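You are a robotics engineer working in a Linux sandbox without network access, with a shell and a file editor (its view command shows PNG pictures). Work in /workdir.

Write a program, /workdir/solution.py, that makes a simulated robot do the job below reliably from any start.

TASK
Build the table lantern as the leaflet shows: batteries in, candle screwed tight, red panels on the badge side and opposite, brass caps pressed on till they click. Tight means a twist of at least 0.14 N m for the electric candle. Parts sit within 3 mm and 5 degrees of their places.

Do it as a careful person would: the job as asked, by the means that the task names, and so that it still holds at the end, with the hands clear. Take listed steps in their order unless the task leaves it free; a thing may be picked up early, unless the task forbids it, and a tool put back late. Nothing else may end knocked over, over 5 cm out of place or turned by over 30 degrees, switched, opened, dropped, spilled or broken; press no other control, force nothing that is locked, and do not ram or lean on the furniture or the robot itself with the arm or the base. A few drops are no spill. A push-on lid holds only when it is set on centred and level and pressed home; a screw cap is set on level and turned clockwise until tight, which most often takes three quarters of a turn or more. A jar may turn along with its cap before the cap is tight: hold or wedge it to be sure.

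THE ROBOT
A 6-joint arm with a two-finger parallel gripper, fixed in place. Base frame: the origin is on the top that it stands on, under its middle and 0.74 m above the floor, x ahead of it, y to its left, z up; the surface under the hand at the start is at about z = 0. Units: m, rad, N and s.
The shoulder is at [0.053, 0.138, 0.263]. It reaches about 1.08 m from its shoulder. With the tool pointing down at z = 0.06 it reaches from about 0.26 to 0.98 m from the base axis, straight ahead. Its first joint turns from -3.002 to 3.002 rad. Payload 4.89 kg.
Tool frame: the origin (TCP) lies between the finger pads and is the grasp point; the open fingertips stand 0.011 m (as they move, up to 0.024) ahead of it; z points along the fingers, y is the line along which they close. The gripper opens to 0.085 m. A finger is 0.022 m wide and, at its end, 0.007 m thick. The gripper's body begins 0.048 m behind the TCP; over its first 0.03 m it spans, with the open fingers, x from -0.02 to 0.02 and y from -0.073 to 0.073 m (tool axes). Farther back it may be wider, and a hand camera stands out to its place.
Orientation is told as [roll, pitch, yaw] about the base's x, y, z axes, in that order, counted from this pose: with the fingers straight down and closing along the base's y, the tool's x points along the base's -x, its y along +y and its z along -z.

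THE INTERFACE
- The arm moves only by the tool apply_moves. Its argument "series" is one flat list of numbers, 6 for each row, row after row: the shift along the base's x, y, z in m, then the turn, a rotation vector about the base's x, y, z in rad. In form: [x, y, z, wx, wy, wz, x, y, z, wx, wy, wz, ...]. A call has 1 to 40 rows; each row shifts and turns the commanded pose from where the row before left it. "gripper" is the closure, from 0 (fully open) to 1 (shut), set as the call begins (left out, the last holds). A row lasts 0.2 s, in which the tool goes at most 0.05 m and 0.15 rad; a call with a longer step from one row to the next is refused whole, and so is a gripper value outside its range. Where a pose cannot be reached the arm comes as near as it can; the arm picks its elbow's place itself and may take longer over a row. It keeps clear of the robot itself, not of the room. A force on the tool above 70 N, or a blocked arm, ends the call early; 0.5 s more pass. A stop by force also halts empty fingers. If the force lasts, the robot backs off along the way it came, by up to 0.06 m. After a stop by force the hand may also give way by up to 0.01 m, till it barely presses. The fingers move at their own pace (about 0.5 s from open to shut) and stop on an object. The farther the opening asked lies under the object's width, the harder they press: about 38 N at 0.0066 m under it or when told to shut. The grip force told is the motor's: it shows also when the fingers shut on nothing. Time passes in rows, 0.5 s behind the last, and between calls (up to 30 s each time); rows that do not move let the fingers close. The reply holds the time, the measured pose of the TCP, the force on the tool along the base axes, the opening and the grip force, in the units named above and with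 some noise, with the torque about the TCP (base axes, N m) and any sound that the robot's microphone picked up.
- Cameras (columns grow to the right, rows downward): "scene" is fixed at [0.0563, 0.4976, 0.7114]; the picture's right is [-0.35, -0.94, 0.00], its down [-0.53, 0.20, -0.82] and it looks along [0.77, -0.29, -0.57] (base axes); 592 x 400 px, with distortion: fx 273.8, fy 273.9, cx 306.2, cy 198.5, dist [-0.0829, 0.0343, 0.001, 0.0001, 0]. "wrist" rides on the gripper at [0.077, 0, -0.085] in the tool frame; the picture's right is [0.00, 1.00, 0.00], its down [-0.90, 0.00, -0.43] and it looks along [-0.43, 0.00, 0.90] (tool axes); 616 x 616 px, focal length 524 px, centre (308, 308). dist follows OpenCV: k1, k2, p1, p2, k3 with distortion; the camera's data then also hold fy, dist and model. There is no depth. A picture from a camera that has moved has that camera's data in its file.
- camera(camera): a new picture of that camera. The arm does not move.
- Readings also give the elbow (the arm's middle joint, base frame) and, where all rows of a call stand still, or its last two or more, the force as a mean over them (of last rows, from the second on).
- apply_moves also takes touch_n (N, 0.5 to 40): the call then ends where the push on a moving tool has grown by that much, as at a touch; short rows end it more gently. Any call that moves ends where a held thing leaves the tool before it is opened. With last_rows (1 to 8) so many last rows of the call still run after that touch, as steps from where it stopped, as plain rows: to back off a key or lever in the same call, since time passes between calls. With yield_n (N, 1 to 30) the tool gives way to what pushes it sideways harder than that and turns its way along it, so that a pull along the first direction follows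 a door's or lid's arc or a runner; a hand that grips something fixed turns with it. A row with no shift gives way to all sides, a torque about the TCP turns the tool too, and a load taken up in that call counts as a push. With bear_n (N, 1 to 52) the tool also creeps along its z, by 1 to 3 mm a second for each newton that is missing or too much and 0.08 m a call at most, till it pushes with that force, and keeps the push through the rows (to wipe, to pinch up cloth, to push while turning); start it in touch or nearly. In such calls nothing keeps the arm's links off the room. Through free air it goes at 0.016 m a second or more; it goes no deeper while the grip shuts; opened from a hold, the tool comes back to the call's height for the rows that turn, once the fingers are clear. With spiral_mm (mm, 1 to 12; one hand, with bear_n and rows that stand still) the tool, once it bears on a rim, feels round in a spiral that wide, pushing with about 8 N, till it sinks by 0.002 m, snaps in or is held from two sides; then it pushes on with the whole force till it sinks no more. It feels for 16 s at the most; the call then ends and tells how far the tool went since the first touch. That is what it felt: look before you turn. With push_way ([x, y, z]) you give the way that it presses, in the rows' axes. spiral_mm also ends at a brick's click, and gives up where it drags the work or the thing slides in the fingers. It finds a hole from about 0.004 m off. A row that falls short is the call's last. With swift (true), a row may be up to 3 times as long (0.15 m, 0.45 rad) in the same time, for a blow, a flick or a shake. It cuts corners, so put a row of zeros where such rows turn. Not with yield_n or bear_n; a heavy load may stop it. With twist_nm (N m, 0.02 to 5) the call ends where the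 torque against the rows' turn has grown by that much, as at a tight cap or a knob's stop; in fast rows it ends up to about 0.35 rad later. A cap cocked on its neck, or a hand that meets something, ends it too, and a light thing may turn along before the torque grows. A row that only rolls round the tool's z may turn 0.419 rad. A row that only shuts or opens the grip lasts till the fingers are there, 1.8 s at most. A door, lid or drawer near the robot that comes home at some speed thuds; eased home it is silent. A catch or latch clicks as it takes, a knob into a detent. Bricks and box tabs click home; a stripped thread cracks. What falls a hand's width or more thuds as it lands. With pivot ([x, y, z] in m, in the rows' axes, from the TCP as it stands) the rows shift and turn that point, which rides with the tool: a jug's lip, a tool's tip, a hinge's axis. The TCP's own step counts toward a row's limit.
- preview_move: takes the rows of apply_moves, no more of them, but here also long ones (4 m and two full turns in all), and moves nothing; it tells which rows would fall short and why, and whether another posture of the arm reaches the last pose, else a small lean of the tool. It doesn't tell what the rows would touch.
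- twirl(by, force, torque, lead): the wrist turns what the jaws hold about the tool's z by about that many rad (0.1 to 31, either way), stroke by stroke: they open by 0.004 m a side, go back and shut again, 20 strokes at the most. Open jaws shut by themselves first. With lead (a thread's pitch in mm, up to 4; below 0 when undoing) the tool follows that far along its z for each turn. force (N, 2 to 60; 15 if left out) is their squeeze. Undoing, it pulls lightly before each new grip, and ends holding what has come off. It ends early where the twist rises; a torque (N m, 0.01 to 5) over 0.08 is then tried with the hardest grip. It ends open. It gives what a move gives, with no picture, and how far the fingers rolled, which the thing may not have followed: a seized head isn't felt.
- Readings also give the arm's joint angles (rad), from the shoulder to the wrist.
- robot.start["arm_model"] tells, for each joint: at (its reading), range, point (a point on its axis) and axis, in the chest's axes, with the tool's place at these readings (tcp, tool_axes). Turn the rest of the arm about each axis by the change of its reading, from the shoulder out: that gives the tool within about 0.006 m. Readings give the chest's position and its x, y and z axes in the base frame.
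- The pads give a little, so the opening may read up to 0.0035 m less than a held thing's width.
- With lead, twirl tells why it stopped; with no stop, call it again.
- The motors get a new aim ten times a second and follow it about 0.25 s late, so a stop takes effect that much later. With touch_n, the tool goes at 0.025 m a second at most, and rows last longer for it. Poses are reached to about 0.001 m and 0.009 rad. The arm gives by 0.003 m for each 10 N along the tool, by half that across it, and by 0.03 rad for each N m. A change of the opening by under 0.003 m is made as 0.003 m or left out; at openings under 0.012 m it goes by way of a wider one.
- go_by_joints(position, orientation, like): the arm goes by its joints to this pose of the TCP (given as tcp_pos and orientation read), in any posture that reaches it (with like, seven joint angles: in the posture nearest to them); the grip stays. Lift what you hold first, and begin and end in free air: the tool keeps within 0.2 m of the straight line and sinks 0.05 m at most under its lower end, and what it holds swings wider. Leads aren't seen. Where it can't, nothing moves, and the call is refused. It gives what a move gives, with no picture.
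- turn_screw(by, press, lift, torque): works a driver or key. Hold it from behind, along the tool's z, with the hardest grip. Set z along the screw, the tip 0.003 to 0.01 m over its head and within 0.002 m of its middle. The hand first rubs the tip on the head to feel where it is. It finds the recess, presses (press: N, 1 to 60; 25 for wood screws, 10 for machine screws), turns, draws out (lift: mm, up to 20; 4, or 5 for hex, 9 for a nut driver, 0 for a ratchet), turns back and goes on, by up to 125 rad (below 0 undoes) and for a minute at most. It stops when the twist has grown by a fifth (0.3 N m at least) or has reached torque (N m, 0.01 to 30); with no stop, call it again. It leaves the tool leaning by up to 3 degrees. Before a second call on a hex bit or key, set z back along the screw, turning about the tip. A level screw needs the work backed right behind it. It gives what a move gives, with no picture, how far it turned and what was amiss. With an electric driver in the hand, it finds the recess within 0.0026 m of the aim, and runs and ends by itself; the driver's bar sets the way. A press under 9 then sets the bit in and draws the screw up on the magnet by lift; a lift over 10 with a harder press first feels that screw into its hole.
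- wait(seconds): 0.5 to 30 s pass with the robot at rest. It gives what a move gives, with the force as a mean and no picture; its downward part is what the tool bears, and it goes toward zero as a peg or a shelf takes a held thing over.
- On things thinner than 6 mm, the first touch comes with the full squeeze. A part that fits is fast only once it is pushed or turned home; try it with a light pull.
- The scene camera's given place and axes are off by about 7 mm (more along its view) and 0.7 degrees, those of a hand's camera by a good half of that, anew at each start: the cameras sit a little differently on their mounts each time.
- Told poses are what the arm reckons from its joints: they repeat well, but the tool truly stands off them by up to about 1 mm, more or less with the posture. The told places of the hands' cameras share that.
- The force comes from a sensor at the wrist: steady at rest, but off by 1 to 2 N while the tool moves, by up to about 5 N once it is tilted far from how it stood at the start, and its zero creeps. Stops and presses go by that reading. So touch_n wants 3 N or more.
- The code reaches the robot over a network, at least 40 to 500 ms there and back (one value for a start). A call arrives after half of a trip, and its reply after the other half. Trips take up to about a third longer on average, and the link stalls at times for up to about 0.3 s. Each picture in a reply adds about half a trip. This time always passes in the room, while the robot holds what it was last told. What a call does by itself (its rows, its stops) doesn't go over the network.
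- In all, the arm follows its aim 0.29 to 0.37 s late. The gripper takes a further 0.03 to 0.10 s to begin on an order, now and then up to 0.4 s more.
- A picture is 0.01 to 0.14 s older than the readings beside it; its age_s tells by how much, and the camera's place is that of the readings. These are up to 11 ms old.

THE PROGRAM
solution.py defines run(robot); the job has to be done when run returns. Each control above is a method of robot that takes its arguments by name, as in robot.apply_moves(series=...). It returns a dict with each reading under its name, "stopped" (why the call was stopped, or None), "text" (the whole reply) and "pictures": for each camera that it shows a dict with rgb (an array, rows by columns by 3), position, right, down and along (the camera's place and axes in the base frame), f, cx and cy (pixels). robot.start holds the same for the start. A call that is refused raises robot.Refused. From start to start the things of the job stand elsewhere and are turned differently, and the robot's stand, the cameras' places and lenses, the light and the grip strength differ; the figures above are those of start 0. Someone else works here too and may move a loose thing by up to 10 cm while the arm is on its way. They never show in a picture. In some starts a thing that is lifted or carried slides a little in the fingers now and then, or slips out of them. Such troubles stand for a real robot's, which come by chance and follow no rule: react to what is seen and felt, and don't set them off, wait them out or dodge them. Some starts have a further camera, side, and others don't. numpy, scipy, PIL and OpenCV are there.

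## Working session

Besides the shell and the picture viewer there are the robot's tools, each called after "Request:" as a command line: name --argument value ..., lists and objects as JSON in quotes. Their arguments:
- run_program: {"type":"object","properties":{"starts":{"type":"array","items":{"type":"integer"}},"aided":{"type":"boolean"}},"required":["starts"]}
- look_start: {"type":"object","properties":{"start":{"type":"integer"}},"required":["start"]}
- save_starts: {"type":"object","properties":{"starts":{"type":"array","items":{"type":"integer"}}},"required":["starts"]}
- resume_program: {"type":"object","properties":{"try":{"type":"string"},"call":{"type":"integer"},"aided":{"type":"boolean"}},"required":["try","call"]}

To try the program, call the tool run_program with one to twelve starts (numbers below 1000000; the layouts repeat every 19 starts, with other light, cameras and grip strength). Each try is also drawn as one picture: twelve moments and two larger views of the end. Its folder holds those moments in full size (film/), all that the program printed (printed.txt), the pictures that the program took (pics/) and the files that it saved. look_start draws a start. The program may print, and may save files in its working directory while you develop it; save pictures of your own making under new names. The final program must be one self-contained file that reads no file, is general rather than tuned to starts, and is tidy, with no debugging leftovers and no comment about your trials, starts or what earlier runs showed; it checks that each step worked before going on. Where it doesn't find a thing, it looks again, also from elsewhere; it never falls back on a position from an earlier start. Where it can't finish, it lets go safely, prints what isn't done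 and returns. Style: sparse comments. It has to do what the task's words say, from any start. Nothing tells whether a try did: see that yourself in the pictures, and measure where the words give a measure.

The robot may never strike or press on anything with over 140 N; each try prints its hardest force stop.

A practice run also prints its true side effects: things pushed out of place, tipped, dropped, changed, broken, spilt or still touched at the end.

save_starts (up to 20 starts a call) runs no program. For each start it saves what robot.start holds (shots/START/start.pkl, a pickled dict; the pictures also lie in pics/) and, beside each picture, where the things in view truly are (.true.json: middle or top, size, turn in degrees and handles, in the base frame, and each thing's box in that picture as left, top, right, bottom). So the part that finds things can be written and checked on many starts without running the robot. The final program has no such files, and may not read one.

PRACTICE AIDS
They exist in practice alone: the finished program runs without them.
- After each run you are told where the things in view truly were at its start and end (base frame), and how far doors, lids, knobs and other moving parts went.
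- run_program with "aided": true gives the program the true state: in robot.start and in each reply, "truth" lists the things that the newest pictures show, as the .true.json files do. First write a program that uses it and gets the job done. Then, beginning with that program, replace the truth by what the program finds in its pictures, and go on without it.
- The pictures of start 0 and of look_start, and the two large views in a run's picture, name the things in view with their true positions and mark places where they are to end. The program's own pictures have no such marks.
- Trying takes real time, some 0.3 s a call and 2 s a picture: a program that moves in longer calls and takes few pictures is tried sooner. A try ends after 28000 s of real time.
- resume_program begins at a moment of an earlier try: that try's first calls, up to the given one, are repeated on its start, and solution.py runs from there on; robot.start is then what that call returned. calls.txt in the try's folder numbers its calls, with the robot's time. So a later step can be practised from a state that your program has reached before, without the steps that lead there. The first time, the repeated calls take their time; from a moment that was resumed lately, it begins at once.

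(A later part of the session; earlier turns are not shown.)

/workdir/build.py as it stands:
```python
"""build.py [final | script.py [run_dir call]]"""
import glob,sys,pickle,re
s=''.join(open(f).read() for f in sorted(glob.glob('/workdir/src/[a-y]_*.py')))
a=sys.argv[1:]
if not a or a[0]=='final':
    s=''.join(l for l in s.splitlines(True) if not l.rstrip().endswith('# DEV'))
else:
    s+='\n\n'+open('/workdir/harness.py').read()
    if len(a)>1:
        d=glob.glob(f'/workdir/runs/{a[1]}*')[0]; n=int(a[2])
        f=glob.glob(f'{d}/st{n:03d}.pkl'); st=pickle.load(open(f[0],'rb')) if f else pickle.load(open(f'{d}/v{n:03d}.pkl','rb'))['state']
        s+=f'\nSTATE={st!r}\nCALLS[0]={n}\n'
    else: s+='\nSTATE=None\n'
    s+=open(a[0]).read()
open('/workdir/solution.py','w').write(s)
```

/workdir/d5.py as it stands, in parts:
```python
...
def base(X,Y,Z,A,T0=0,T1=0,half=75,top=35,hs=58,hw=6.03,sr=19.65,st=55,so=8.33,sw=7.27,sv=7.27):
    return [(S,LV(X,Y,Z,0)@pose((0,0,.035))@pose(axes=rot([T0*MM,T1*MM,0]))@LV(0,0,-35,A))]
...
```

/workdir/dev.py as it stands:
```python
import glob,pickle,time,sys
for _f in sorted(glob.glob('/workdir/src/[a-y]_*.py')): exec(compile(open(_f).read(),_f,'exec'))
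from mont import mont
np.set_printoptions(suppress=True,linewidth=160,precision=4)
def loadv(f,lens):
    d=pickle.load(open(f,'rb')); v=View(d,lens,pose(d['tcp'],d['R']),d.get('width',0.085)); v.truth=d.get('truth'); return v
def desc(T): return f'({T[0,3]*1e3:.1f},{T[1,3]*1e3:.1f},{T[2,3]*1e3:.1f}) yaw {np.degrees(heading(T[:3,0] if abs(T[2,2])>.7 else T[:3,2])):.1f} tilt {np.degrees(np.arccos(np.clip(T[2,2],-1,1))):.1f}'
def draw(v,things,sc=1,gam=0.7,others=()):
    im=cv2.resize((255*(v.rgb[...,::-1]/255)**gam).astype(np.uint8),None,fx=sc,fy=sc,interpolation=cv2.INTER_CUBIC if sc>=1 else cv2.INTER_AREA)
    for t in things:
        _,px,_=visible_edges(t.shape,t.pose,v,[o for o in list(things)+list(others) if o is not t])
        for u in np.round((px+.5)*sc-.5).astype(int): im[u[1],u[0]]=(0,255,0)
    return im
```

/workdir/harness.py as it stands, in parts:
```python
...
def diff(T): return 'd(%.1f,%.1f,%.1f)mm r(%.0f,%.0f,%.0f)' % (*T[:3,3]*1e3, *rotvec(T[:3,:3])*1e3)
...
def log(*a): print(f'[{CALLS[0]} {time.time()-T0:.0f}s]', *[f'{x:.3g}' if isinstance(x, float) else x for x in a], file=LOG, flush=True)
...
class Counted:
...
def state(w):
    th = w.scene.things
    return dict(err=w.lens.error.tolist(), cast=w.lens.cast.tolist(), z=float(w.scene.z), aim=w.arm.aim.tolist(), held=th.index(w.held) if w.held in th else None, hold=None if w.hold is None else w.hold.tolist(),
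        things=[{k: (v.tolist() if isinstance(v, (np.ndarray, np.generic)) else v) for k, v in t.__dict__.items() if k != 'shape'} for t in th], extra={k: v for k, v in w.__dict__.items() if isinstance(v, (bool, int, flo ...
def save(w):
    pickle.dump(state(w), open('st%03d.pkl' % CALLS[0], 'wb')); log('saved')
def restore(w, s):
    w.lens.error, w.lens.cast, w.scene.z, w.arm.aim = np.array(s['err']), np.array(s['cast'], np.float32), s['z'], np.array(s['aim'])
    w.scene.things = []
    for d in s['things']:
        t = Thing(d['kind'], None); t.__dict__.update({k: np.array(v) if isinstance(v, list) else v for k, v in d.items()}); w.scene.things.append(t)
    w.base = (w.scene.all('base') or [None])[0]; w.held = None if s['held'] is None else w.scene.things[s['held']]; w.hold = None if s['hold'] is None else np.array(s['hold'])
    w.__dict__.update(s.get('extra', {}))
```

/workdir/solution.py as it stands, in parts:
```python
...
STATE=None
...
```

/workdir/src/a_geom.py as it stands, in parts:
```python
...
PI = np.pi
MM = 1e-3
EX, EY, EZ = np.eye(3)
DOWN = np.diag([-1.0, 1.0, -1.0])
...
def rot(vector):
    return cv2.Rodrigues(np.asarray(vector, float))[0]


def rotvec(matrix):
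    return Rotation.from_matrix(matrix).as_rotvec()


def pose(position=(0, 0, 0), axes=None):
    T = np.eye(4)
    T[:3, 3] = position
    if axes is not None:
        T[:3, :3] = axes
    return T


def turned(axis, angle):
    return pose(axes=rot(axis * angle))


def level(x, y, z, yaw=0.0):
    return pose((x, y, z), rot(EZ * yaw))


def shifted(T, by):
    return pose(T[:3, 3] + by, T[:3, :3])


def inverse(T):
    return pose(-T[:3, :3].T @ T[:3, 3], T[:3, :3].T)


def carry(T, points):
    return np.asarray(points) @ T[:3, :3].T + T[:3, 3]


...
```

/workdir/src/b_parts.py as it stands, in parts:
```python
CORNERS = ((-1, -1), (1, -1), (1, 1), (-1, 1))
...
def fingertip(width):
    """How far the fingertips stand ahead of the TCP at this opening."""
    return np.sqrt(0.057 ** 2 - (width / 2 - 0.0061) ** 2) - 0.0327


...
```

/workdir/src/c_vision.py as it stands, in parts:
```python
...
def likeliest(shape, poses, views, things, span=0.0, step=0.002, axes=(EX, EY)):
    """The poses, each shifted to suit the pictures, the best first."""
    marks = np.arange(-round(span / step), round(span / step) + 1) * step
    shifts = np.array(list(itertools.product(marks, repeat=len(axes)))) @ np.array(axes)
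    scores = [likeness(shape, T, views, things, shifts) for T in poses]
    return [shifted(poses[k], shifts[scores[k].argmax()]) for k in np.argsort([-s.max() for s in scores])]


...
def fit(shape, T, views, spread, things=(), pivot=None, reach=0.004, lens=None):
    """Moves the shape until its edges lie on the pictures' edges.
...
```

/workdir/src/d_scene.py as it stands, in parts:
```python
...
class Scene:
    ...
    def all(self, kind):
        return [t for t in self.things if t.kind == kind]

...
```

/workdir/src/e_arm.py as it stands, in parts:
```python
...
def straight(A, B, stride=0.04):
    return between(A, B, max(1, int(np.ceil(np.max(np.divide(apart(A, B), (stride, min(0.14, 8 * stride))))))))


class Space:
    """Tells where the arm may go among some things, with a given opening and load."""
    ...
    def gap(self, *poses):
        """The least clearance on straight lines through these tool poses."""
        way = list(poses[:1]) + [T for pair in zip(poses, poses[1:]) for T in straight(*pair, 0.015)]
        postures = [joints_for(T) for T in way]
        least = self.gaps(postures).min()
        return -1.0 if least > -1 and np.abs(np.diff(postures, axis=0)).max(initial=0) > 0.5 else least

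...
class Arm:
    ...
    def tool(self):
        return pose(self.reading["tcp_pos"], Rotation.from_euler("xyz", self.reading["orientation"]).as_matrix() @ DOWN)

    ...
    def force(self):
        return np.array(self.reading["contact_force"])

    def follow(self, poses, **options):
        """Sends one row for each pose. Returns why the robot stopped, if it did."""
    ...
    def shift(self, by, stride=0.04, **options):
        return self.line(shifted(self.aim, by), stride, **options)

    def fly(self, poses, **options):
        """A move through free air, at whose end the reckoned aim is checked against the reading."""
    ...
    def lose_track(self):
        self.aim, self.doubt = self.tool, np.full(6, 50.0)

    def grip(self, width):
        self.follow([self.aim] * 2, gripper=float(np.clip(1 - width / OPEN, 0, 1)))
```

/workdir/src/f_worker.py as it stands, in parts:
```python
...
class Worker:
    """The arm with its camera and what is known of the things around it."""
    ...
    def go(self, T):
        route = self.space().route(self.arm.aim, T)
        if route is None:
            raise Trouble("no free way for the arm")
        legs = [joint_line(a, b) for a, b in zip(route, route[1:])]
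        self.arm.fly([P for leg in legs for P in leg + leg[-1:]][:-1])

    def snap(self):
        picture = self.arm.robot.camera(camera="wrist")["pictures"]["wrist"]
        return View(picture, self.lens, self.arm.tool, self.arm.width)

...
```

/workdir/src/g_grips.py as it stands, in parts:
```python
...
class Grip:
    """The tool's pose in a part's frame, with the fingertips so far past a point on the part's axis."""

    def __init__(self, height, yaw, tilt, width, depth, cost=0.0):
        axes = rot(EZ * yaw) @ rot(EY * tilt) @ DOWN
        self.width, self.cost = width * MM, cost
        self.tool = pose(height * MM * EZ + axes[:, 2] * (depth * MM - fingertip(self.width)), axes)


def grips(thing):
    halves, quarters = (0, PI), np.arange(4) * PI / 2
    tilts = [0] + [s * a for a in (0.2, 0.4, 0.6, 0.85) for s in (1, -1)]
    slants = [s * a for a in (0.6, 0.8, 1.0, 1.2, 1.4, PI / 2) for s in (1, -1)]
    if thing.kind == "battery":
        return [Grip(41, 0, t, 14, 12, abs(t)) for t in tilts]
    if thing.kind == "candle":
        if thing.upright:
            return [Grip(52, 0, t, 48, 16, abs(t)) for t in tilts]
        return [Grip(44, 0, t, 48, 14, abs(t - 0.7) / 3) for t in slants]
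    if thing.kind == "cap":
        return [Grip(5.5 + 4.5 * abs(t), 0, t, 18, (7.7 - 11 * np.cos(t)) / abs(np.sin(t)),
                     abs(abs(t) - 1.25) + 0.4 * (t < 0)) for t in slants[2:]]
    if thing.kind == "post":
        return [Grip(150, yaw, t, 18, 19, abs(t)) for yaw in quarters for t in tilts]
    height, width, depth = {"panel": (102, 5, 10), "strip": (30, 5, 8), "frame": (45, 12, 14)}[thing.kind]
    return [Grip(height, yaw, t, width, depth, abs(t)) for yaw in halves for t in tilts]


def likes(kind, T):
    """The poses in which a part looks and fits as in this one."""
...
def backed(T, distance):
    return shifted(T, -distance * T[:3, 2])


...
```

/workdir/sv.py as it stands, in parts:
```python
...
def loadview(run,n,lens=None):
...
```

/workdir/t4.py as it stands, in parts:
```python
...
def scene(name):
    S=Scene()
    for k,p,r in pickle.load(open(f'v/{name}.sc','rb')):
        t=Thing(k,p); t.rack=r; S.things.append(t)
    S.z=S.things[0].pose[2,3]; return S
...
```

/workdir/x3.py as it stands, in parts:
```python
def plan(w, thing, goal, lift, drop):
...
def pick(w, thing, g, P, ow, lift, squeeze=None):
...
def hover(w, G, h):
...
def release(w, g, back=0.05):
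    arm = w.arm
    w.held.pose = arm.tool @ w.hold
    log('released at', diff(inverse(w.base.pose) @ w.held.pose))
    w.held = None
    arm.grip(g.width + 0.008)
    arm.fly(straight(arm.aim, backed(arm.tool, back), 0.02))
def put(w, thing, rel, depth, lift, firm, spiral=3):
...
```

View /workdir/v/a.png

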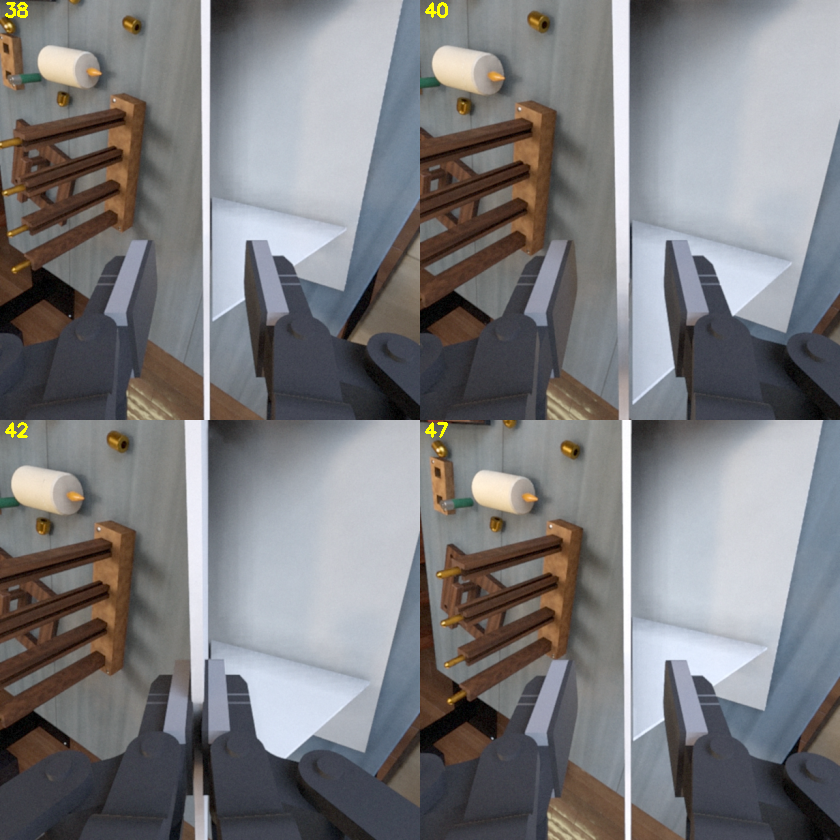

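```bash
cd /workdir && python3 - <<'EOF'
s=open('src/g_grips.py').read()
s=s.replace("def __init__(self, height, yaw, tilt, width, depth, cost=0.0):","def __init__(self, height, yaw, tilt, width, depth, cost=0.0, aside=0.0):")
s=s.replace("pose(height * MM * EZ + axes","pose((height * EZ + aside * EX) * MM + axes")
s=s.replace("""    return [Grip(height, yaw, t, width, depth, abs(t)) for yaw in halves for t in tilts]""","""    return [Grip(height, yaw, t, width, depth, abs(t) + abs(aside) / 100, aside)
            for yaw in halves for t in tilts for aside in (0, -18, 18)]""")
open('src/g_grips.py','w').write(s)
EOF
cat x2.py > x3.py; cat >> x3.py <<'EOF'
def run(robot):
    w = Worker(Counted(robot)); restore(w, STATE); arm = w.arm; arm.lose_track()
    for k, p in enumerate(w.scene.all('strip')):
        put(w, p, turned(EZ, k*PI/2) @ level(0, -0.058, 0.147), 0.038, 0.03, 10)
    put(w, w.scene.all('frame')[0], level(0, 0, 0.185), 0.023, 0.05, 10)
    save(w)
    for thing, (a, b) in list(zip(w.scene.all('cap'), CORNERS))[:2]:
        g, P, G, ow = plan(w, thing, w.base.pose @ pose((a*0.058, b*0.058, 0.2)), 0.04, 0.04)
        pick(w, thing, g, P, ow, 0.04)
        G = hover(w, G, 0.012)
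        T = G @ inverse(w.hold)
        at = lambda: inverse(G) @ arm.tool @ w.hold
        A, B = shifted(T, 0.01 * EZ), shifted(T, -0.008 * EZ)
        s = arm.follow(straight(arm.aim, A, 0.002) + straight(A, B, 0.0015), touch_n=8)
        log('enter', bool(s), diff(at()), arm.force)
        w.snap()
        release(w, g); w.snap()
        arm.grip(0)
        top = carry(G, (0, 0, 0.021))
        w.go(pose(top + (fingertip(0) + 0.012) * EZ, DOWN)); w.snap()
        arm.shift(-0.02*EZ, 0.001, touch_n=4)
        log('top', (arm.tool[2, 3] - fingertip(0) - w.scene.z) * 1e3 - 200)
        for k in range(12):
            arm.shift(-0.002*EZ, 0.001)
            log('press', (arm.tool[2, 3] - fingertip(0) - w.scene.z) * 1e3 - 200, arm.force)
            if arm.force[2] > 48: break
        arm.fly(straight(arm.aim, shifted(arm.tool, 0.04*EZ), 0.01)); w.snap()
EOF
python3 build.py x3.py 013 191
```

```text
(no output)
```

Request:
resume_program --try "013_start22" --call 191 --aided true

```text
start 22: the program crashed; ended at 595 s after 78 calls; force stops 0; side effects: none; picture: runs/015_start22/film.png
truly, at the start (base frame, m): lantern base middle [0.66, -0.329, 0.048], turned 171.0 degrees; lantern battery middle [0.545, -0.209, 0.045], turned 152.0 degrees; lantern battery middle [0.847, -0.224, 0.045], turned -47.0 degrees; grooved post middle [0.59, -0.148, 0.122], turned 90.0 degrees; grooved post middle [0.59, -0.092, 0.122], turned 180.0 degrees; grooved post middle [0.59, -0.038, 0.122], turned 90.0 degrees; grooved post middle [0.59, 0.017, 0.122], turned 0.0 degrees; red paper panel middle [0.63, -0.665, 0.08], turned -180.0 degrees; lattice strip middle [0.795, -0.663, 0.043], turned -180.0 degrees; blue paper panel middle [0.63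, -0.61, 0.08], turned -180.0 degrees; lattice strip middle [0.795, -0.608, 0.043], turned -180.0 degrees; red paper panel middle [0.63, -0.555, 0.08], turned -180.0 degrees; lattice strip middle [0.795, -0.553, 0.043], turned -180.0 degrees; blue paper panel middle [0.63, -0.495, 0.08], turned -180.0 degrees; lattice strip middle [0.795, -0.498, 0.043], turned -180.0 degrees; lantern top frame middle [0.764, -0.026, 0.045], turned 97.0 degrees
truly, at the end (base frame, m): lantern base middle [0.66, -0.329, 0.048], turned 171.0 degrees; grooved post middle [0.727, -0.281, 0.131], turned 171.0 degrees; grooved post middle [0.612, -0.263, 0.131], turned -99.0 degrees; grooved post middle [0.594, -0.377, 0.131], turned -9.0 degrees; grooved post middle [0.708, -0.396, 0.131], turned 81.0 degrees; red paper panel middle [0.67, -0.272, 0.111], turned 171.0 degrees; lattice strip middle [0.67, -0.272, 0.186], turned 171.0 degrees; blue paper panel middle [0.603, -0.32, 0.111], turned -99.0 degrees; lattice strip middle [0.603, -0.32, 0.186], turned -99.0 degrees; red paper panel middle [0.651, -0.386, 0.111], turned -9.0 degrees; lattice strip middle [0.651, -0.387, 0.186], turned -9.0 degrees; blue paper panel middle [0.717, -0.339, 0.111], turned 81.0 degrees; lattice strip middle [0.718, -0.338, 0.186], turned 81.0 degrees; lantern top frame middle [0.661, -0.33, 0.23], turned 171.0 degrees; electric candle middle [0.636, 0.145, 0.044], turned 4.0 degrees; corner cap middle [0.652, -0.127, 0.029], turned -145.0 degrees
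Traceback (most recent call last):
  File "solution.py", line 1317, in run
    g, P, G, ow = plan(w, thing, w.base.pose @ pose((a*0.058, b*0.058, 0.2)), 0.04, 0.04)
                  ~~~~^^^^^^^^^^^^^^^^^^^^^^^^^^^^^^^^^^^^^^^^^^^^^^^^^^^^^^^^^^^^^^^^^^^
  File "solution.py", line 1250, in plan
    log('plan', best[0], diff(best[1].tool), joints_for(best[2]), joints_for(best[3] @ best[1].tool))
                              ~~~~^^^
IndexError: tuple index out of range
```

```bash
cd /workdir; cut -c1-150 runs/015_start22/log.txt | grep -v -E 'released|base d|prepick'
```

```text
[191 192s] plan 0.58 d(24.3,0.0,44.9)mm r(-0,-2742,-0) [-0.97  1.33  0.49  2.08  1.26  2.21] [-0.72  0.36  1.94  2.64  1.36  2.61]
[197 206s] gripped 0.0049 d(0.0,0.4,-0.4)mm r(1,-3,-0) [-1.1 -0.9 -1. ]
[202 221s] held d(0.2,0.3,0.0)mm r(-0,-2,0) foot [ 0.07 -0.29  0.01] 0.968 44
[203 226s] enter False d(-0.6,0.6,28.5)mm r(2,4,-1) [-1.1 -0.5 -0.4]
[204 232s] home True d(-0.3,0.8,0.5)mm r(2,5,-1) [-0.7 -1.2  0.2]
[207 237s] plan 0.276 d(3.2,0.0,45.9)mm r(-0,-2942,-0) [-0.87  1.35  0.39  1.89  1.44  2.28] [-0.81  0.46  1.59  1.93  1.41  0.9 ]
[212 246s] gripped 0.0049 d(-1.0,0.2,0.6)mm r(-4,-3,-0) [-0.2 -0.2  0. ]
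[217 259s] held d(-0.2,0.2,0.0)mm r(-0,-8,-0) foot [ 0.12 -0.52 -0.09] 0.943 30
[218 264s] enter False d(0.1,0.8,28.0)mm r(2,0,-4) [-1.3 -0.6 -1.1]
[219 269s] home True d(0.6,1.2,2.2)mm r(3,-7,-4) [-0.4 -0.8  0.5]
[222 274s] plan 0.18 d(18.0,0.0,46.2)mm r(0,3142,0) [-0.8   1.28  0.49  1.78  1.59  2.34] [-0.76  0.63  1.34  1.97  1.57 -0.6 ]
[227 283s] gripped 0.0049 d(0.2,-0.1,0.5)mm r(-6,2,4) [-1.2 -0.2  0. ]
[232 300s] held d(0.7,-0.0,0.0)mm r(0,-6,-1) foot [-0.4   0.01 -0.14] 0.962 42
[233 304s] enter False d(0.2,-0.1,27.6)mm r(2,-4,-1) [-0.2 -1.  -0.3]
[234 308s] home True d(0.9,-0.6,0.1)mm r(2,-5,-1) [-0.2  0.1  1.1]
[237 313s] plan 0 d(0.0,0.0,46.2)mm r(0,3142,0) [-0.75  1.22  0.6   1.81  1.56  2.39] [-0.66  0.66  1.28  1.94  1.57 -2.07]
[242 324s] gripped 0.0049 d(-0.4,0.1,0.5)mm r(-1,1,-5) [-0.9 -0.4 -0.3]
[248 344s] held d(0.1,0.0,0.0)mm r(0,-2,0) foot [-0.01  0.03 -0.01] 0.955 45
[249 349s] enter False d(0.2,0.2,28.4)mm r(-0,-1,-6) [ 0.  -0.4 -0.3]
[250 355s] home True d(0.2,-0.9,0.3)mm r(-0,-1,-6) [-0.7 -0.5  0.9]
[253 360s] plan 0 d(0.0,0.0,55.3)mm r(0,3142,0) [-0.23  0.76  1.51  2.27  1.57 -1.93] [-0.7   0.5   1.42  1.92  1.57  2.6 ]
[258 368s] gripped 0.014 d(0.1,-0.2,0.5)mm r(-0,2,-2) [-0.4 -1.3  0.7]
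[264 388s] held d(-0.4,-0.4,0.1)mm r(-4,1,-1) foot [-0.37  0.22 -0.11] 0.749 190
[265 393s] enter False d(-0.3,0.4,13.1)mm r(6,-0,2) [-0.3 -0.5 -2. ]
[266 398s] home True d(-0.6,0.6,-0.1)mm r(6,-0,2) [0.1 0.4 0.3]
[269 403s] saved
```

```bash
cd /workdir && cat > t5.py <<'EOF'
from sv import *
v=loadview('015',269); base=v.things[0]
for c,(a,b) in zip([t for t in v.things if t.kind=='cap'],CORNERS):
  for g in grips(c)[::2]:
    sp=Space(v.things,0.015,0.034); s2=Space([o for o in v.things if o is not c],0.02,0.026)
    G=base.pose@pose((a*.058,b*.058,.2))
    print(round(g.cost,2),[round(sp.gap(backed(P@g.tool,.07),P@g.tool)*1e3) for P in likes('cap',c.pose)],[round(s2.gap(Q@g.tool)*1e3) for Q in likes('cap',G)])
EOF
python3 t5.py | sed 's/-1000/x/g'
```

```text
0.45 [-50, x] [1, -3, -3, 1, 1, -5, x, x, x, x, x, x, 5, 5, 5, x]
0.25 [-44, x] [-3, -9, -7, -3, -4, x, x, x, x, x, x, x, 3, 3, 3, x]
0.05 [-38, x] [-43, -52, -13, -16, -15, x, x, x, x, x, x, x, x, 3, 3, x]
0.15 [-32, x] [x, -61, x, -17, -15, x, x, x, x, x, x, x, x, 3, x, x]
0.32 [-18, x] [x, x, x, -27, x, x, x, x, x, x, x, x, x, x, x, x]
0.45 [7, x] [5, 5, 5, -5, 1, 2, -2, -3, 1, 5, x, 5, 5, 5, 5, x]
0.25 [7, x] [-32, 2, 3, -12, -4, -3, -6, -6, -1, 3, x, x, 3, 3, 3, x]
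0.05 [-6, x] [-48, -48, 3, -12, -15, -16, -13, x, x, x, x, x, 3, 3, -10, x]
0.15 [0, x] [-64, x, x, -12, -15, -17, x, x, x, x, x, x, x, 3, x, x]
0.32 [-5, x] [x, x, x, -10, -33, -27, x, x, x, x, x, x, x, x, x, x]
0.45 [x, x] [4, 4, 4, 4, 4, 4, 4, 4, 1, -4, x, 2, 1, -5, x, 4]
0.25 [x, x] [-26, 3, 3, 3, 3, 3, x, x, -1, x, x, -3, -4, -13, x, -40]
0.05 [x, x] [-51, -36, 2, 2, 2, x, x, x, x, x, x, -17, -13, -12, x, -47]
0.15 [x, x] [-70, x, -19, 3, 3, x, x, x, x, x, x, x, -15, -13, x, x]
0.32 [x, x] [x, x, x, 3, 3, x, x, x, x, x, x, x, x, x, x, x]
0.45 [-61, x] [1, 4, 4, 4, 4, x, x, x, x, x, x, -5, 1, 1, -3, -4]
0.25 [-24, x] [-33, -2, 3, 3, x, x, x, x, x, x, x, -13, -4, -3, -7, x]
0.05 [7, x] [-45, -44, 2, 2, x, x, x, x, x, x, x, -13, -14, -17, x, x]
0.15 [7, x] [-69, -56, x, 3, x, x, x, x, x, x, x, x, x, -19, x, x]
0.32 [7, x] [x, x, x, -1, x, x, x, x, x, x, x, x, x, x, x, x]
```

```bash
cd /workdir && python3 - <<'EOF'
s=open('x3.py').read()
a=s.index("    for k, p in enumerate(w.scene.all('strip')):"); b=s.index("    for thing, (a, b) in list")
s=s[:a]+s[b:]
s=s.replace("CORNERS))[:2]","CORNERS))[1::2]")
open('x3.py','w').write(s)
EOF
sed -i 's/"frame": (45, 12, 14)/"frame": (45, 14, 14)/' src/g_grips.py
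python3 build.py x3.py 015 269
```

```text
(no output)
```

Request:
resume_program --try "015_start22" --call 269 --aided true

```text
start 22: the program ran to its end; ended at 727 s after 66 calls; force stops 0; side effects: none; picture: runs/016_start22/film.png
truly, at the start (base frame, m): lantern base middle [0.66, -0.329, 0.048], turned 171.0 degrees; lantern battery middle [0.545, -0.209, 0.045], turned 152.0 degrees; lantern battery middle [0.847, -0.224, 0.045], turned -47.0 degrees; grooved post middle [0.59, -0.148, 0.122], turned 90.0 degrees; grooved post middle [0.59, -0.092, 0.122], turned 180.0 degrees; grooved post middle [0.59, -0.038, 0.122], turned 90.0 degrees; grooved post middle [0.59, 0.017, 0.122], turned 0.0 degrees; red paper panel middle [0.63, -0.665, 0.08], turned -180.0 degrees; lattice strip middle [0.795, -0.663, 0.043], turned -180.0 degrees; blue paper panel middle [0.63, -0.61, 0.08], turned -180.0 degrees; lattice strip middle [0.795, -0.608, 0.043], turned -180.0 degrees; red paper panel middle [0.63, -0.555, 0.08], turned -180.0 degrees; lattice strip middle [0.795, -0.553, 0.043], turned -180.0 degrees; blue paper panel middle [0.63, -0.495, 0.08], turned -180.0 degrees; lattice strip middle [0.795, -0.498, 0.043], turned -180.0 degrees; lantern top frame middle [0.764, -0.026, 0.045], turned 97.0 degrees
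truly, at the end (base frame, m): lantern base middle [0.66, -0.329, 0.048], turned 171.0 degrees; lantern battery middle [0.652, -0.328, 0.08], turned -29.0 degrees; lantern battery middle [0.669, -0.331, 0.081], turned 125.0 degrees; grooved post middle [0.727, -0.281, 0.131], turned 171.0 degrees; grooved post middle [0.612, -0.263, 0.131], turned -99.0 degrees; grooved post middle [0.594, -0.378, 0.131], turned -9.0 degrees; grooved post middle [0.709, -0.396, 0.131], turned 81.0 degrees; red paper panel middle [0.67, -0.272, 0.111], turned 171.0 degrees; lattice strip middle [0.67, -0.272, 0.186], turned 171.0 degrees; blue paper panel middle [0.603, -0.32, 0.111], turned -99.0 degrees; lattice strip middle [0.603, -0.32, 0.186], turned -99.0 degrees; red paper panel middle [0.652, -0.387, 0.111], turned -9.0 degrees; lattice strip middle [0.652, -0.387, 0.186], turned -9.0 degrees; blue paper panel middle [0.718, -0.339, 0.111], turned 81.0 degrees; lattice strip middle [0.718, -0.339, 0.186], turned 81.0 degrees; lantern top frame middle [0.66, -0.33, 0.23], turned 171.0 degrees
```

```bash
cd /workdir; cut -c1-150 runs/016_start22/log.txt; grep -i -E 'click|sound' runs/016_start22/raw.txt | cut -c1-10,180-; ls runs/016_start22/v*
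```

```text
[269 201s] plan 0.524 d(18.6,0.0,22.0)mm r(-0,-2142,-0) [-0.33  0.88  1.68  3.01  1.94  0.64] [-0.3   0.5   1.88  2.61  2.55 -1.84]
[272 209s] prepick d(0.0,0.2,0.3)mm r(-3,-0,-0) 0.904 43
[274 212s] gripped 0.0178 d(-0.2,0.4,0.1)mm r(2,1,6) [-0.3 -0.5  0.4]
[279 232s] base d(0.0,-0.0,-0.0)mm r(0,0,-0) 0.94 10
[279 232s] held d(-0.0,0.0,-0.0)mm r(-0,-3,-0) foot [-0.    0.08 -0.05] 0.827 15
[280 242s] enter True d(-0.1,-0.1,-0.9)mm r(4,-1,-3) [2.4 1.1 1.7]
[281 244s] released at d(57.9,-58.0,199.1)mm r(2,-4,-1574)
[288 261s] top 20.3
[289 266s] press 20.1 [-0.3 -0.1  4.2]
[290 271s] press 19.9 [0.  0.3 8.2]
[291 275s] press 19.7 [-0.9 -1.3 13.2]
[292 280s] press 19.6 [-0.9 -0.4 17.1]
[293 284s] press 18.7 [-0.3 -0.2 19.4]
[294 289s] press 18.6 [ 0.   0.2 23.4]
[295 293s] press 18.6 [-0.8  0.4 27. ]
[296 298s] press 18.6 [-0.9  0.2 30.7]
[297 302s] press 18.6 [-0.9  0.1 35.5]
[298 307s] press 18.6 [-1.4  0.5 39.4]
[299 311s] press 18.5 [-1.2  1.1 43.4]
[300 314s] press 18.3 [-1.9  1.7 47.5]
[302 321s] plan 0.44 d(18.9,0.0,18.2)mm r(-0,-1942,-0) [-0.59  0.63  2.04  2.81  1.23 -1.17] [-1.03  0.95  0.9   0.98  0.6   0.61]
[305 326s] prepick d(0.0,-0.2,0.0)mm r(-16,-0,-0) 0.863 45
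[307 330s] gripped 0.0178 d(-0.4,-0.2,-0.4)mm r(-0,-1,-1) [-1.7 -1.5 -0.6]
[312 347s] base d(0.0,0.0,0.0)mm r(0,0,0) 0 0
[312 347s] held d(-0.1,0.2,-0.1)mm r(-0,-6,-0) foot [ 0.09 -0.29 -0.18] 0.856 19
[313 354s] enter True d(0.5,0.6,-1.0)mm r(1,-3,-4) [-1.9 -0.9 -0.7]
[314 356s] released at d(-58.4,58.7,199.0)mm r(3,-2,1174)
[321 374s] top 20.2
[322 378s] press 20 [-1.  -0.4  4.3]
[323 383s] press 19.8 [-0.5  0.1  7.9]
[324 387s] press 19.7 [-0.3  0.5 11. ]
[325 392s] press 19.6 [-0.8  0.1 14.4]
[326 395s] press 19.4 [-1.1 -0.4 17.6]
[327 400s] press 18.7 [-1.   0.1 20.3]
[328 403s] press 18.6 [-0.7  0.1 23.6]
[329 408s] press 18.6 [-1.7 -0.1 26.7]
[330 412s] press 18.6 [-0.8 -0.1 30.3]
[331 416s] press 18.5 [-1.1 -0.6 33.8]
[332 420s] press 18.3 [-1.2 -0.4 37.3]
[333 425s] press 18.3 [-1.4 -0.5 41.1]
runs/016_start22/v272.pkl
runs/016_start22/v279.pkl
runs/016_start22/v281.pkl
runs/016_start22/v284.pkl
runs/016_start22/v287.pkl
runs/016_start22/v302.pkl
runs/016_start22/v305.pkl
runs/016_start22/v312.pkl
runs/016_start22/v314.pkl
runs/016_start22/v317.pkl
runs/016_start22/v320.pkl
runs/016_start22/v335.pkl
```

```bash
cd /workdir && grep -E '^(288|292|293|294|327) ' runs/016_start22/raw.txt | cut -c1-600; python3 sv.py 016 272 279 284 287 302 312 317 335
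```

```text
288 apply 21 [  0.   0. -20.   0.   0.   0.] {'touch_n': 4} t 640.9 [ 611.9 -262.9  264.2] [0.0, 0.0, 0.005] F [-0.2, -0.2, 0.2] M [0.04, -0.01, 0.01] w 0.0 21.1 stopped in row 15: the force on the tool changed by as much as was asked; the commanded pose now lies on the row's line, as far along as the tool got | joints allow a turn about the tool's z of: [3.665, -2.269] stopped in row 15: the force on the tool changed by as much as was asked; the commanded pose now lies on the row's line, as far along as the tool got
292 apply 3 [ 0.  0. -2.  0.  0.  0.] {} t 647.0 [ 612.7 -263.9  263.5] [-0.004, -0.005, 0.005] F [-0.9, -0.4, 17.1] M [0.14, -0.08, 0.02] w 0.0 21.8 None | joints allow a turn about the tool's z of: [3.665, -2.269]
293 apply 3 [ 0.  0. -2.  0.  0.  0.] {} t 648.5 [ 613.1 -263.9  262.6] [-0.004, -0.007, 0.005] F [-0.3, -0.2, 19.4] M [0.14, 0.06, 0.02] w 0.0 20.6 None | joints allow a turn about the tool's z of: [3.665, -2.269] heard: snap
294 apply 3 [ 0.  0. -2.  0.  0.  0.] {} t 650.1 [ 613.1 -264.   262.5] [-0.005, -0.007, 0.005] F [0.0, 0.2, 23.4] M [0.08, 0.12, 0.02] w 0.0 21.0 None | joints allow a turn about the tool's z of: [3.665, -2.269]
327 apply 3 [ 0.  0. -2.  0.  0.  0.] {} t 714.2 [ 708.9 -396.8  262.6] [-0.009, -0.005, -0.004] F [-1.0, 0.1, 20.3] M [0.09, -0.1, 0.02] w 0.0 21.1 None | joints allow a turn about the tool's z of: [3.665, -2.269] heard: snap
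```

View /workdir/v/a.png

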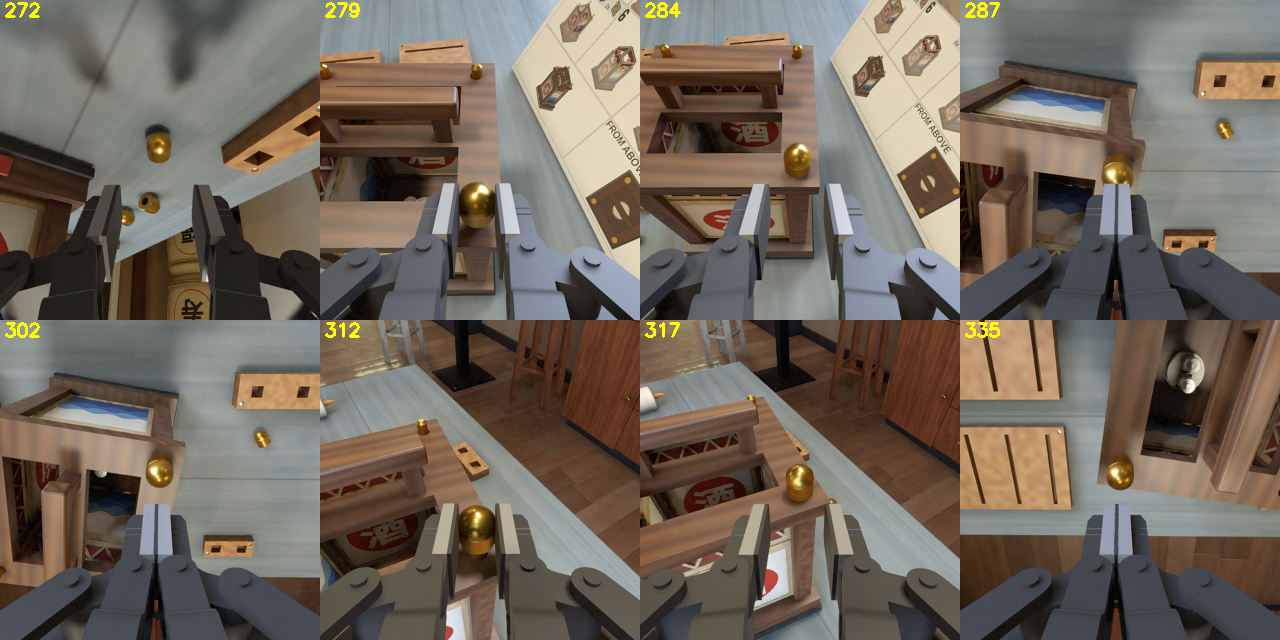

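```bash
cd /workdir
cat > t6.py <<'EOF'
from sv import *
rng=np.random.default_rng(0)
def check(v,part,hold,width):
    tool=v.tool; others=[t for t in v.things if t is not part]; T=tool@hold
    pads=tool@pose((0,0,fingertip(width)-0.01))
    found=fit(part.shape,T,[v],(0.001,0.0005,0.0003,0.004,0.02,0.004),others,pads,0.002)
    poses=[pads@turned(EY,a)@inverse(pads)@T for a in np.linspace(-0.3,0.3,31)]
    slid=[fit(part.shape,P,[v],(0.004,0.0005,0.004,0.004,0.05,0.004),others,pads,0.002) for P in likeliest(part.shape,poses,[v],others,0.012,0.001,(tool[:3,0],tool[:3,2]))[:4]]
    return found,max(slid,key=lambda f:f.score)
for run,n in (('010',45),('010',60),('011',76),('010',76),('010',91),('010',125),('013',140),('013',170),('015',202),('015',232),('015',264),('016',279),('016',312)):
    v=loadview(run,n); p=v.held; hold=np.array(v.state['hold']); w=grips(p)[0].width
    f0,b0=check(v,p,hold,w); hold=inverse(v.tool)@f0.pose
    o=f'{p.kind} {f0.score:.2f} n={f0.count} free {b0.score:.2f} '
    def err(f): 
        d=v.tool[:3,:3].T@(f.pose-f0.pose)[:3,3]*1e3; return f'({d[0]:.1f},{d[2]:.1f},{1e3*(v.tool[:3,1]@rotvec(f.pose[:3,:3]@f0.pose[:3,:3].T)):.0f})'
    o+=err(b0)+' |'
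    for dx,dz,a in ((0,-0.003,0),(0,-0.008,0),(0.003,0,0),(0,-0.002,0.1)):
        t=time.time(); f,b=check(v,p,pose((dx,0,dz),rot(EY*a))@hold,w); o+=f' {f.score:.2f}{err(f)}/{b.score:.2f}{err(b)}'
    print(o,round(time.time()-t,1))
EOF
python3 t6.py; python3 sv.py 010 45:160,200,300 011/76:100,150,420 010/91:110,150,420 013/170:100,100,420 015/232:100,100,420 015/264 016/279:200,260,220 016/272:200,180,220 -o
```

```text
battery 0.70 n=29 free 0.75 (-1.8,5.8,65) | 0.57(1.3,-2.9,3)/0.54(8.1,-1.6,151) 0.26(0.8,-7.9,-4)/0.54(8.1,-1.7,151) 0.34(3.0,0.0,-5)/0.77(-1.6,5.4,64) 0.49(4.9,-2.1,81)/0.75(-1.2,5.1,66) 0.1
battery 0.71 n=22 free 0.77 (-1.9,1.7,-12) | 0.49(1.2,-2.9,-12)/0.77(-2.3,2.2,-12) 0.25(-0.4,-8.0,-8)/0.69(2.4,1.5,86) 0.42(1.9,-0.0,-5)/0.77(-2.1,1.7,-15) 0.50(6.0,-2.3,101)/0.69(0.9,0.2,21) 0.1
candle 0.67 n=82 free 0.70 (0.2,0.5,19) | 0.38(0.3,-2.7,-14)/0.70(0.2,0.5,19) 0.23(1.2,-8.8,27)/0.70(0.2,0.5,18) 0.45(0.4,1.0,-36)/0.70(0.2,0.5,19) 0.41(1.8,-3.3,59)/0.70(0.2,0.5,18) 0.1
post 0.73 n=70 free 0.74 (0.0,-0.2,-1) | 0.68(0.8,-3.0,6)/0.73(0.0,-0.2,-1) 0.68(2.1,-8.0,14)/0.73(0.0,-0.2,-1) 0.55(3.5,-0.1,11)/0.65(2.9,1.6,25) 0.43(14.9,-2.8,100)/0.73(0.0,-0.2,-1) 0.2
post 0.75 n=72 free 0.75 (0.0,-0.1,-1) | 0.70(0.7,-2.9,4)/0.74(1.6,0.3,11) 0.69(2.1,-7.9,13)/0.75(0.0,-0.1,-1) 0.61(1.6,0.0,2)/0.74(1.6,0.3,10) 0.32(15.5,-2.9,103)/0.74(1.6,0.3,10) 0.1
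post 0.76 n=73 free 0.76 (0.0,-0.1,-1) | 0.69(0.8,-3.0,5)/0.76(0.2,-0.9,-3) 0.57(0.0,-8.0,-2)/0.75(0.0,-0.0,-0) 0.49(3.3,0.1,-0)/0.74(0.0,-0.0,-0) 0.35(14.9,-2.8,100)/0.74(0.0,-0.0,-0) 0.2
panel 0.83 n=75 free 0.83 (-0.2,1.6,1) | 0.78(-0.5,-2.9,-9)/0.83(-0.1,0.6,0) 0.67(0.2,-8.0,7)/0.96(-18.3,-6.2,-163) 0.80(0.2,0.0,1)/0.83(0.2,2.2,6) 0.48(10.5,-2.2,80)/0.83(-0.2,0.2,-1) 0.1
panel 0.92 n=72 free 0.93 (0.2,1.1,3) | 0.87(-0.4,-2.9,-8)/0.93(0.3,1.8,5) 0.80(0.3,-8.0,8)/0.93(0.2,1.6,5) 0.89(-0.0,0.0,-5)/0.93(0.4,2.0,7) 0.43(14.2,-2.9,123)/0.93(0.4,1.9,7) 0.1
strip 0.97 n=44 free 0.97 (-0.6,1.9,-36) | 0.89(0.0,-2.9,-8)/0.97(-0.7,0.9,-48) 0.67(0.2,-7.9,-11)/0.97(-0.9,0.6,-64) 0.90(3.9,0.0,0)/0.93(2.8,4.6,145) 0.69(5.4,-2.6,90)/0.97(-0.5,1.6,-29) 0.1
strip 0.96 n=42 free 0.97 (1.0,1.9,26) | 0.90(-0.6,-2.6,-19)/0.97(0.1,1.4,4) 0.55(0.2,-8.0,1)/0.97(-2.0,-0.0,-55) 0.88(2.8,0.2,-6)/0.97(-0.9,0.7,-25) 0.47(3.9,-3.9,96)/0.97(-0.8,0.9,-22) 0.1
frame 0.75 n=190 free 0.75 (0.0,0.0,1) | 0.50(-0.4,-2.5,-43)/0.75(0.0,0.0,1) 0.23(-0.2,-8.0,-28)/0.75(0.0,0.0,1) 0.48(3.0,-0.0,-3)/0.75(0.0,0.0,1) 0.25(3.8,-1.8,53)/0.75(0.0,0.0,1) 0.4
cap 0.83 n=15 free 0.97 (-5.6,6.4,258) | 0.82(2.2,-2.7,17)/0.97(-9.1,10.0,242) 0.09(0.4,-8.0,2)/0.84(3.0,-3.3,79) 0.40(4.4,0.1,8)/0.83(-4.4,4.4,-176) 0.74(1.5,-1.4,90)/0.95(-7.8,8.9,263) 0.1
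cap 0.86 n=19 free 0.86 (-0.7,0.4,-53) | 0.73(2.2,-2.5,20)/0.87(-0.3,0.2,-29) 0.04(0.1,-8.0,1)/0.93(3.1,-3.0,113) 0.85(0.2,-0.3,-10)/0.93(1.1,-1.1,28) 0.86(1.6,-1.3,87)/0.93(2.8,-2.7,98) 0.1
```

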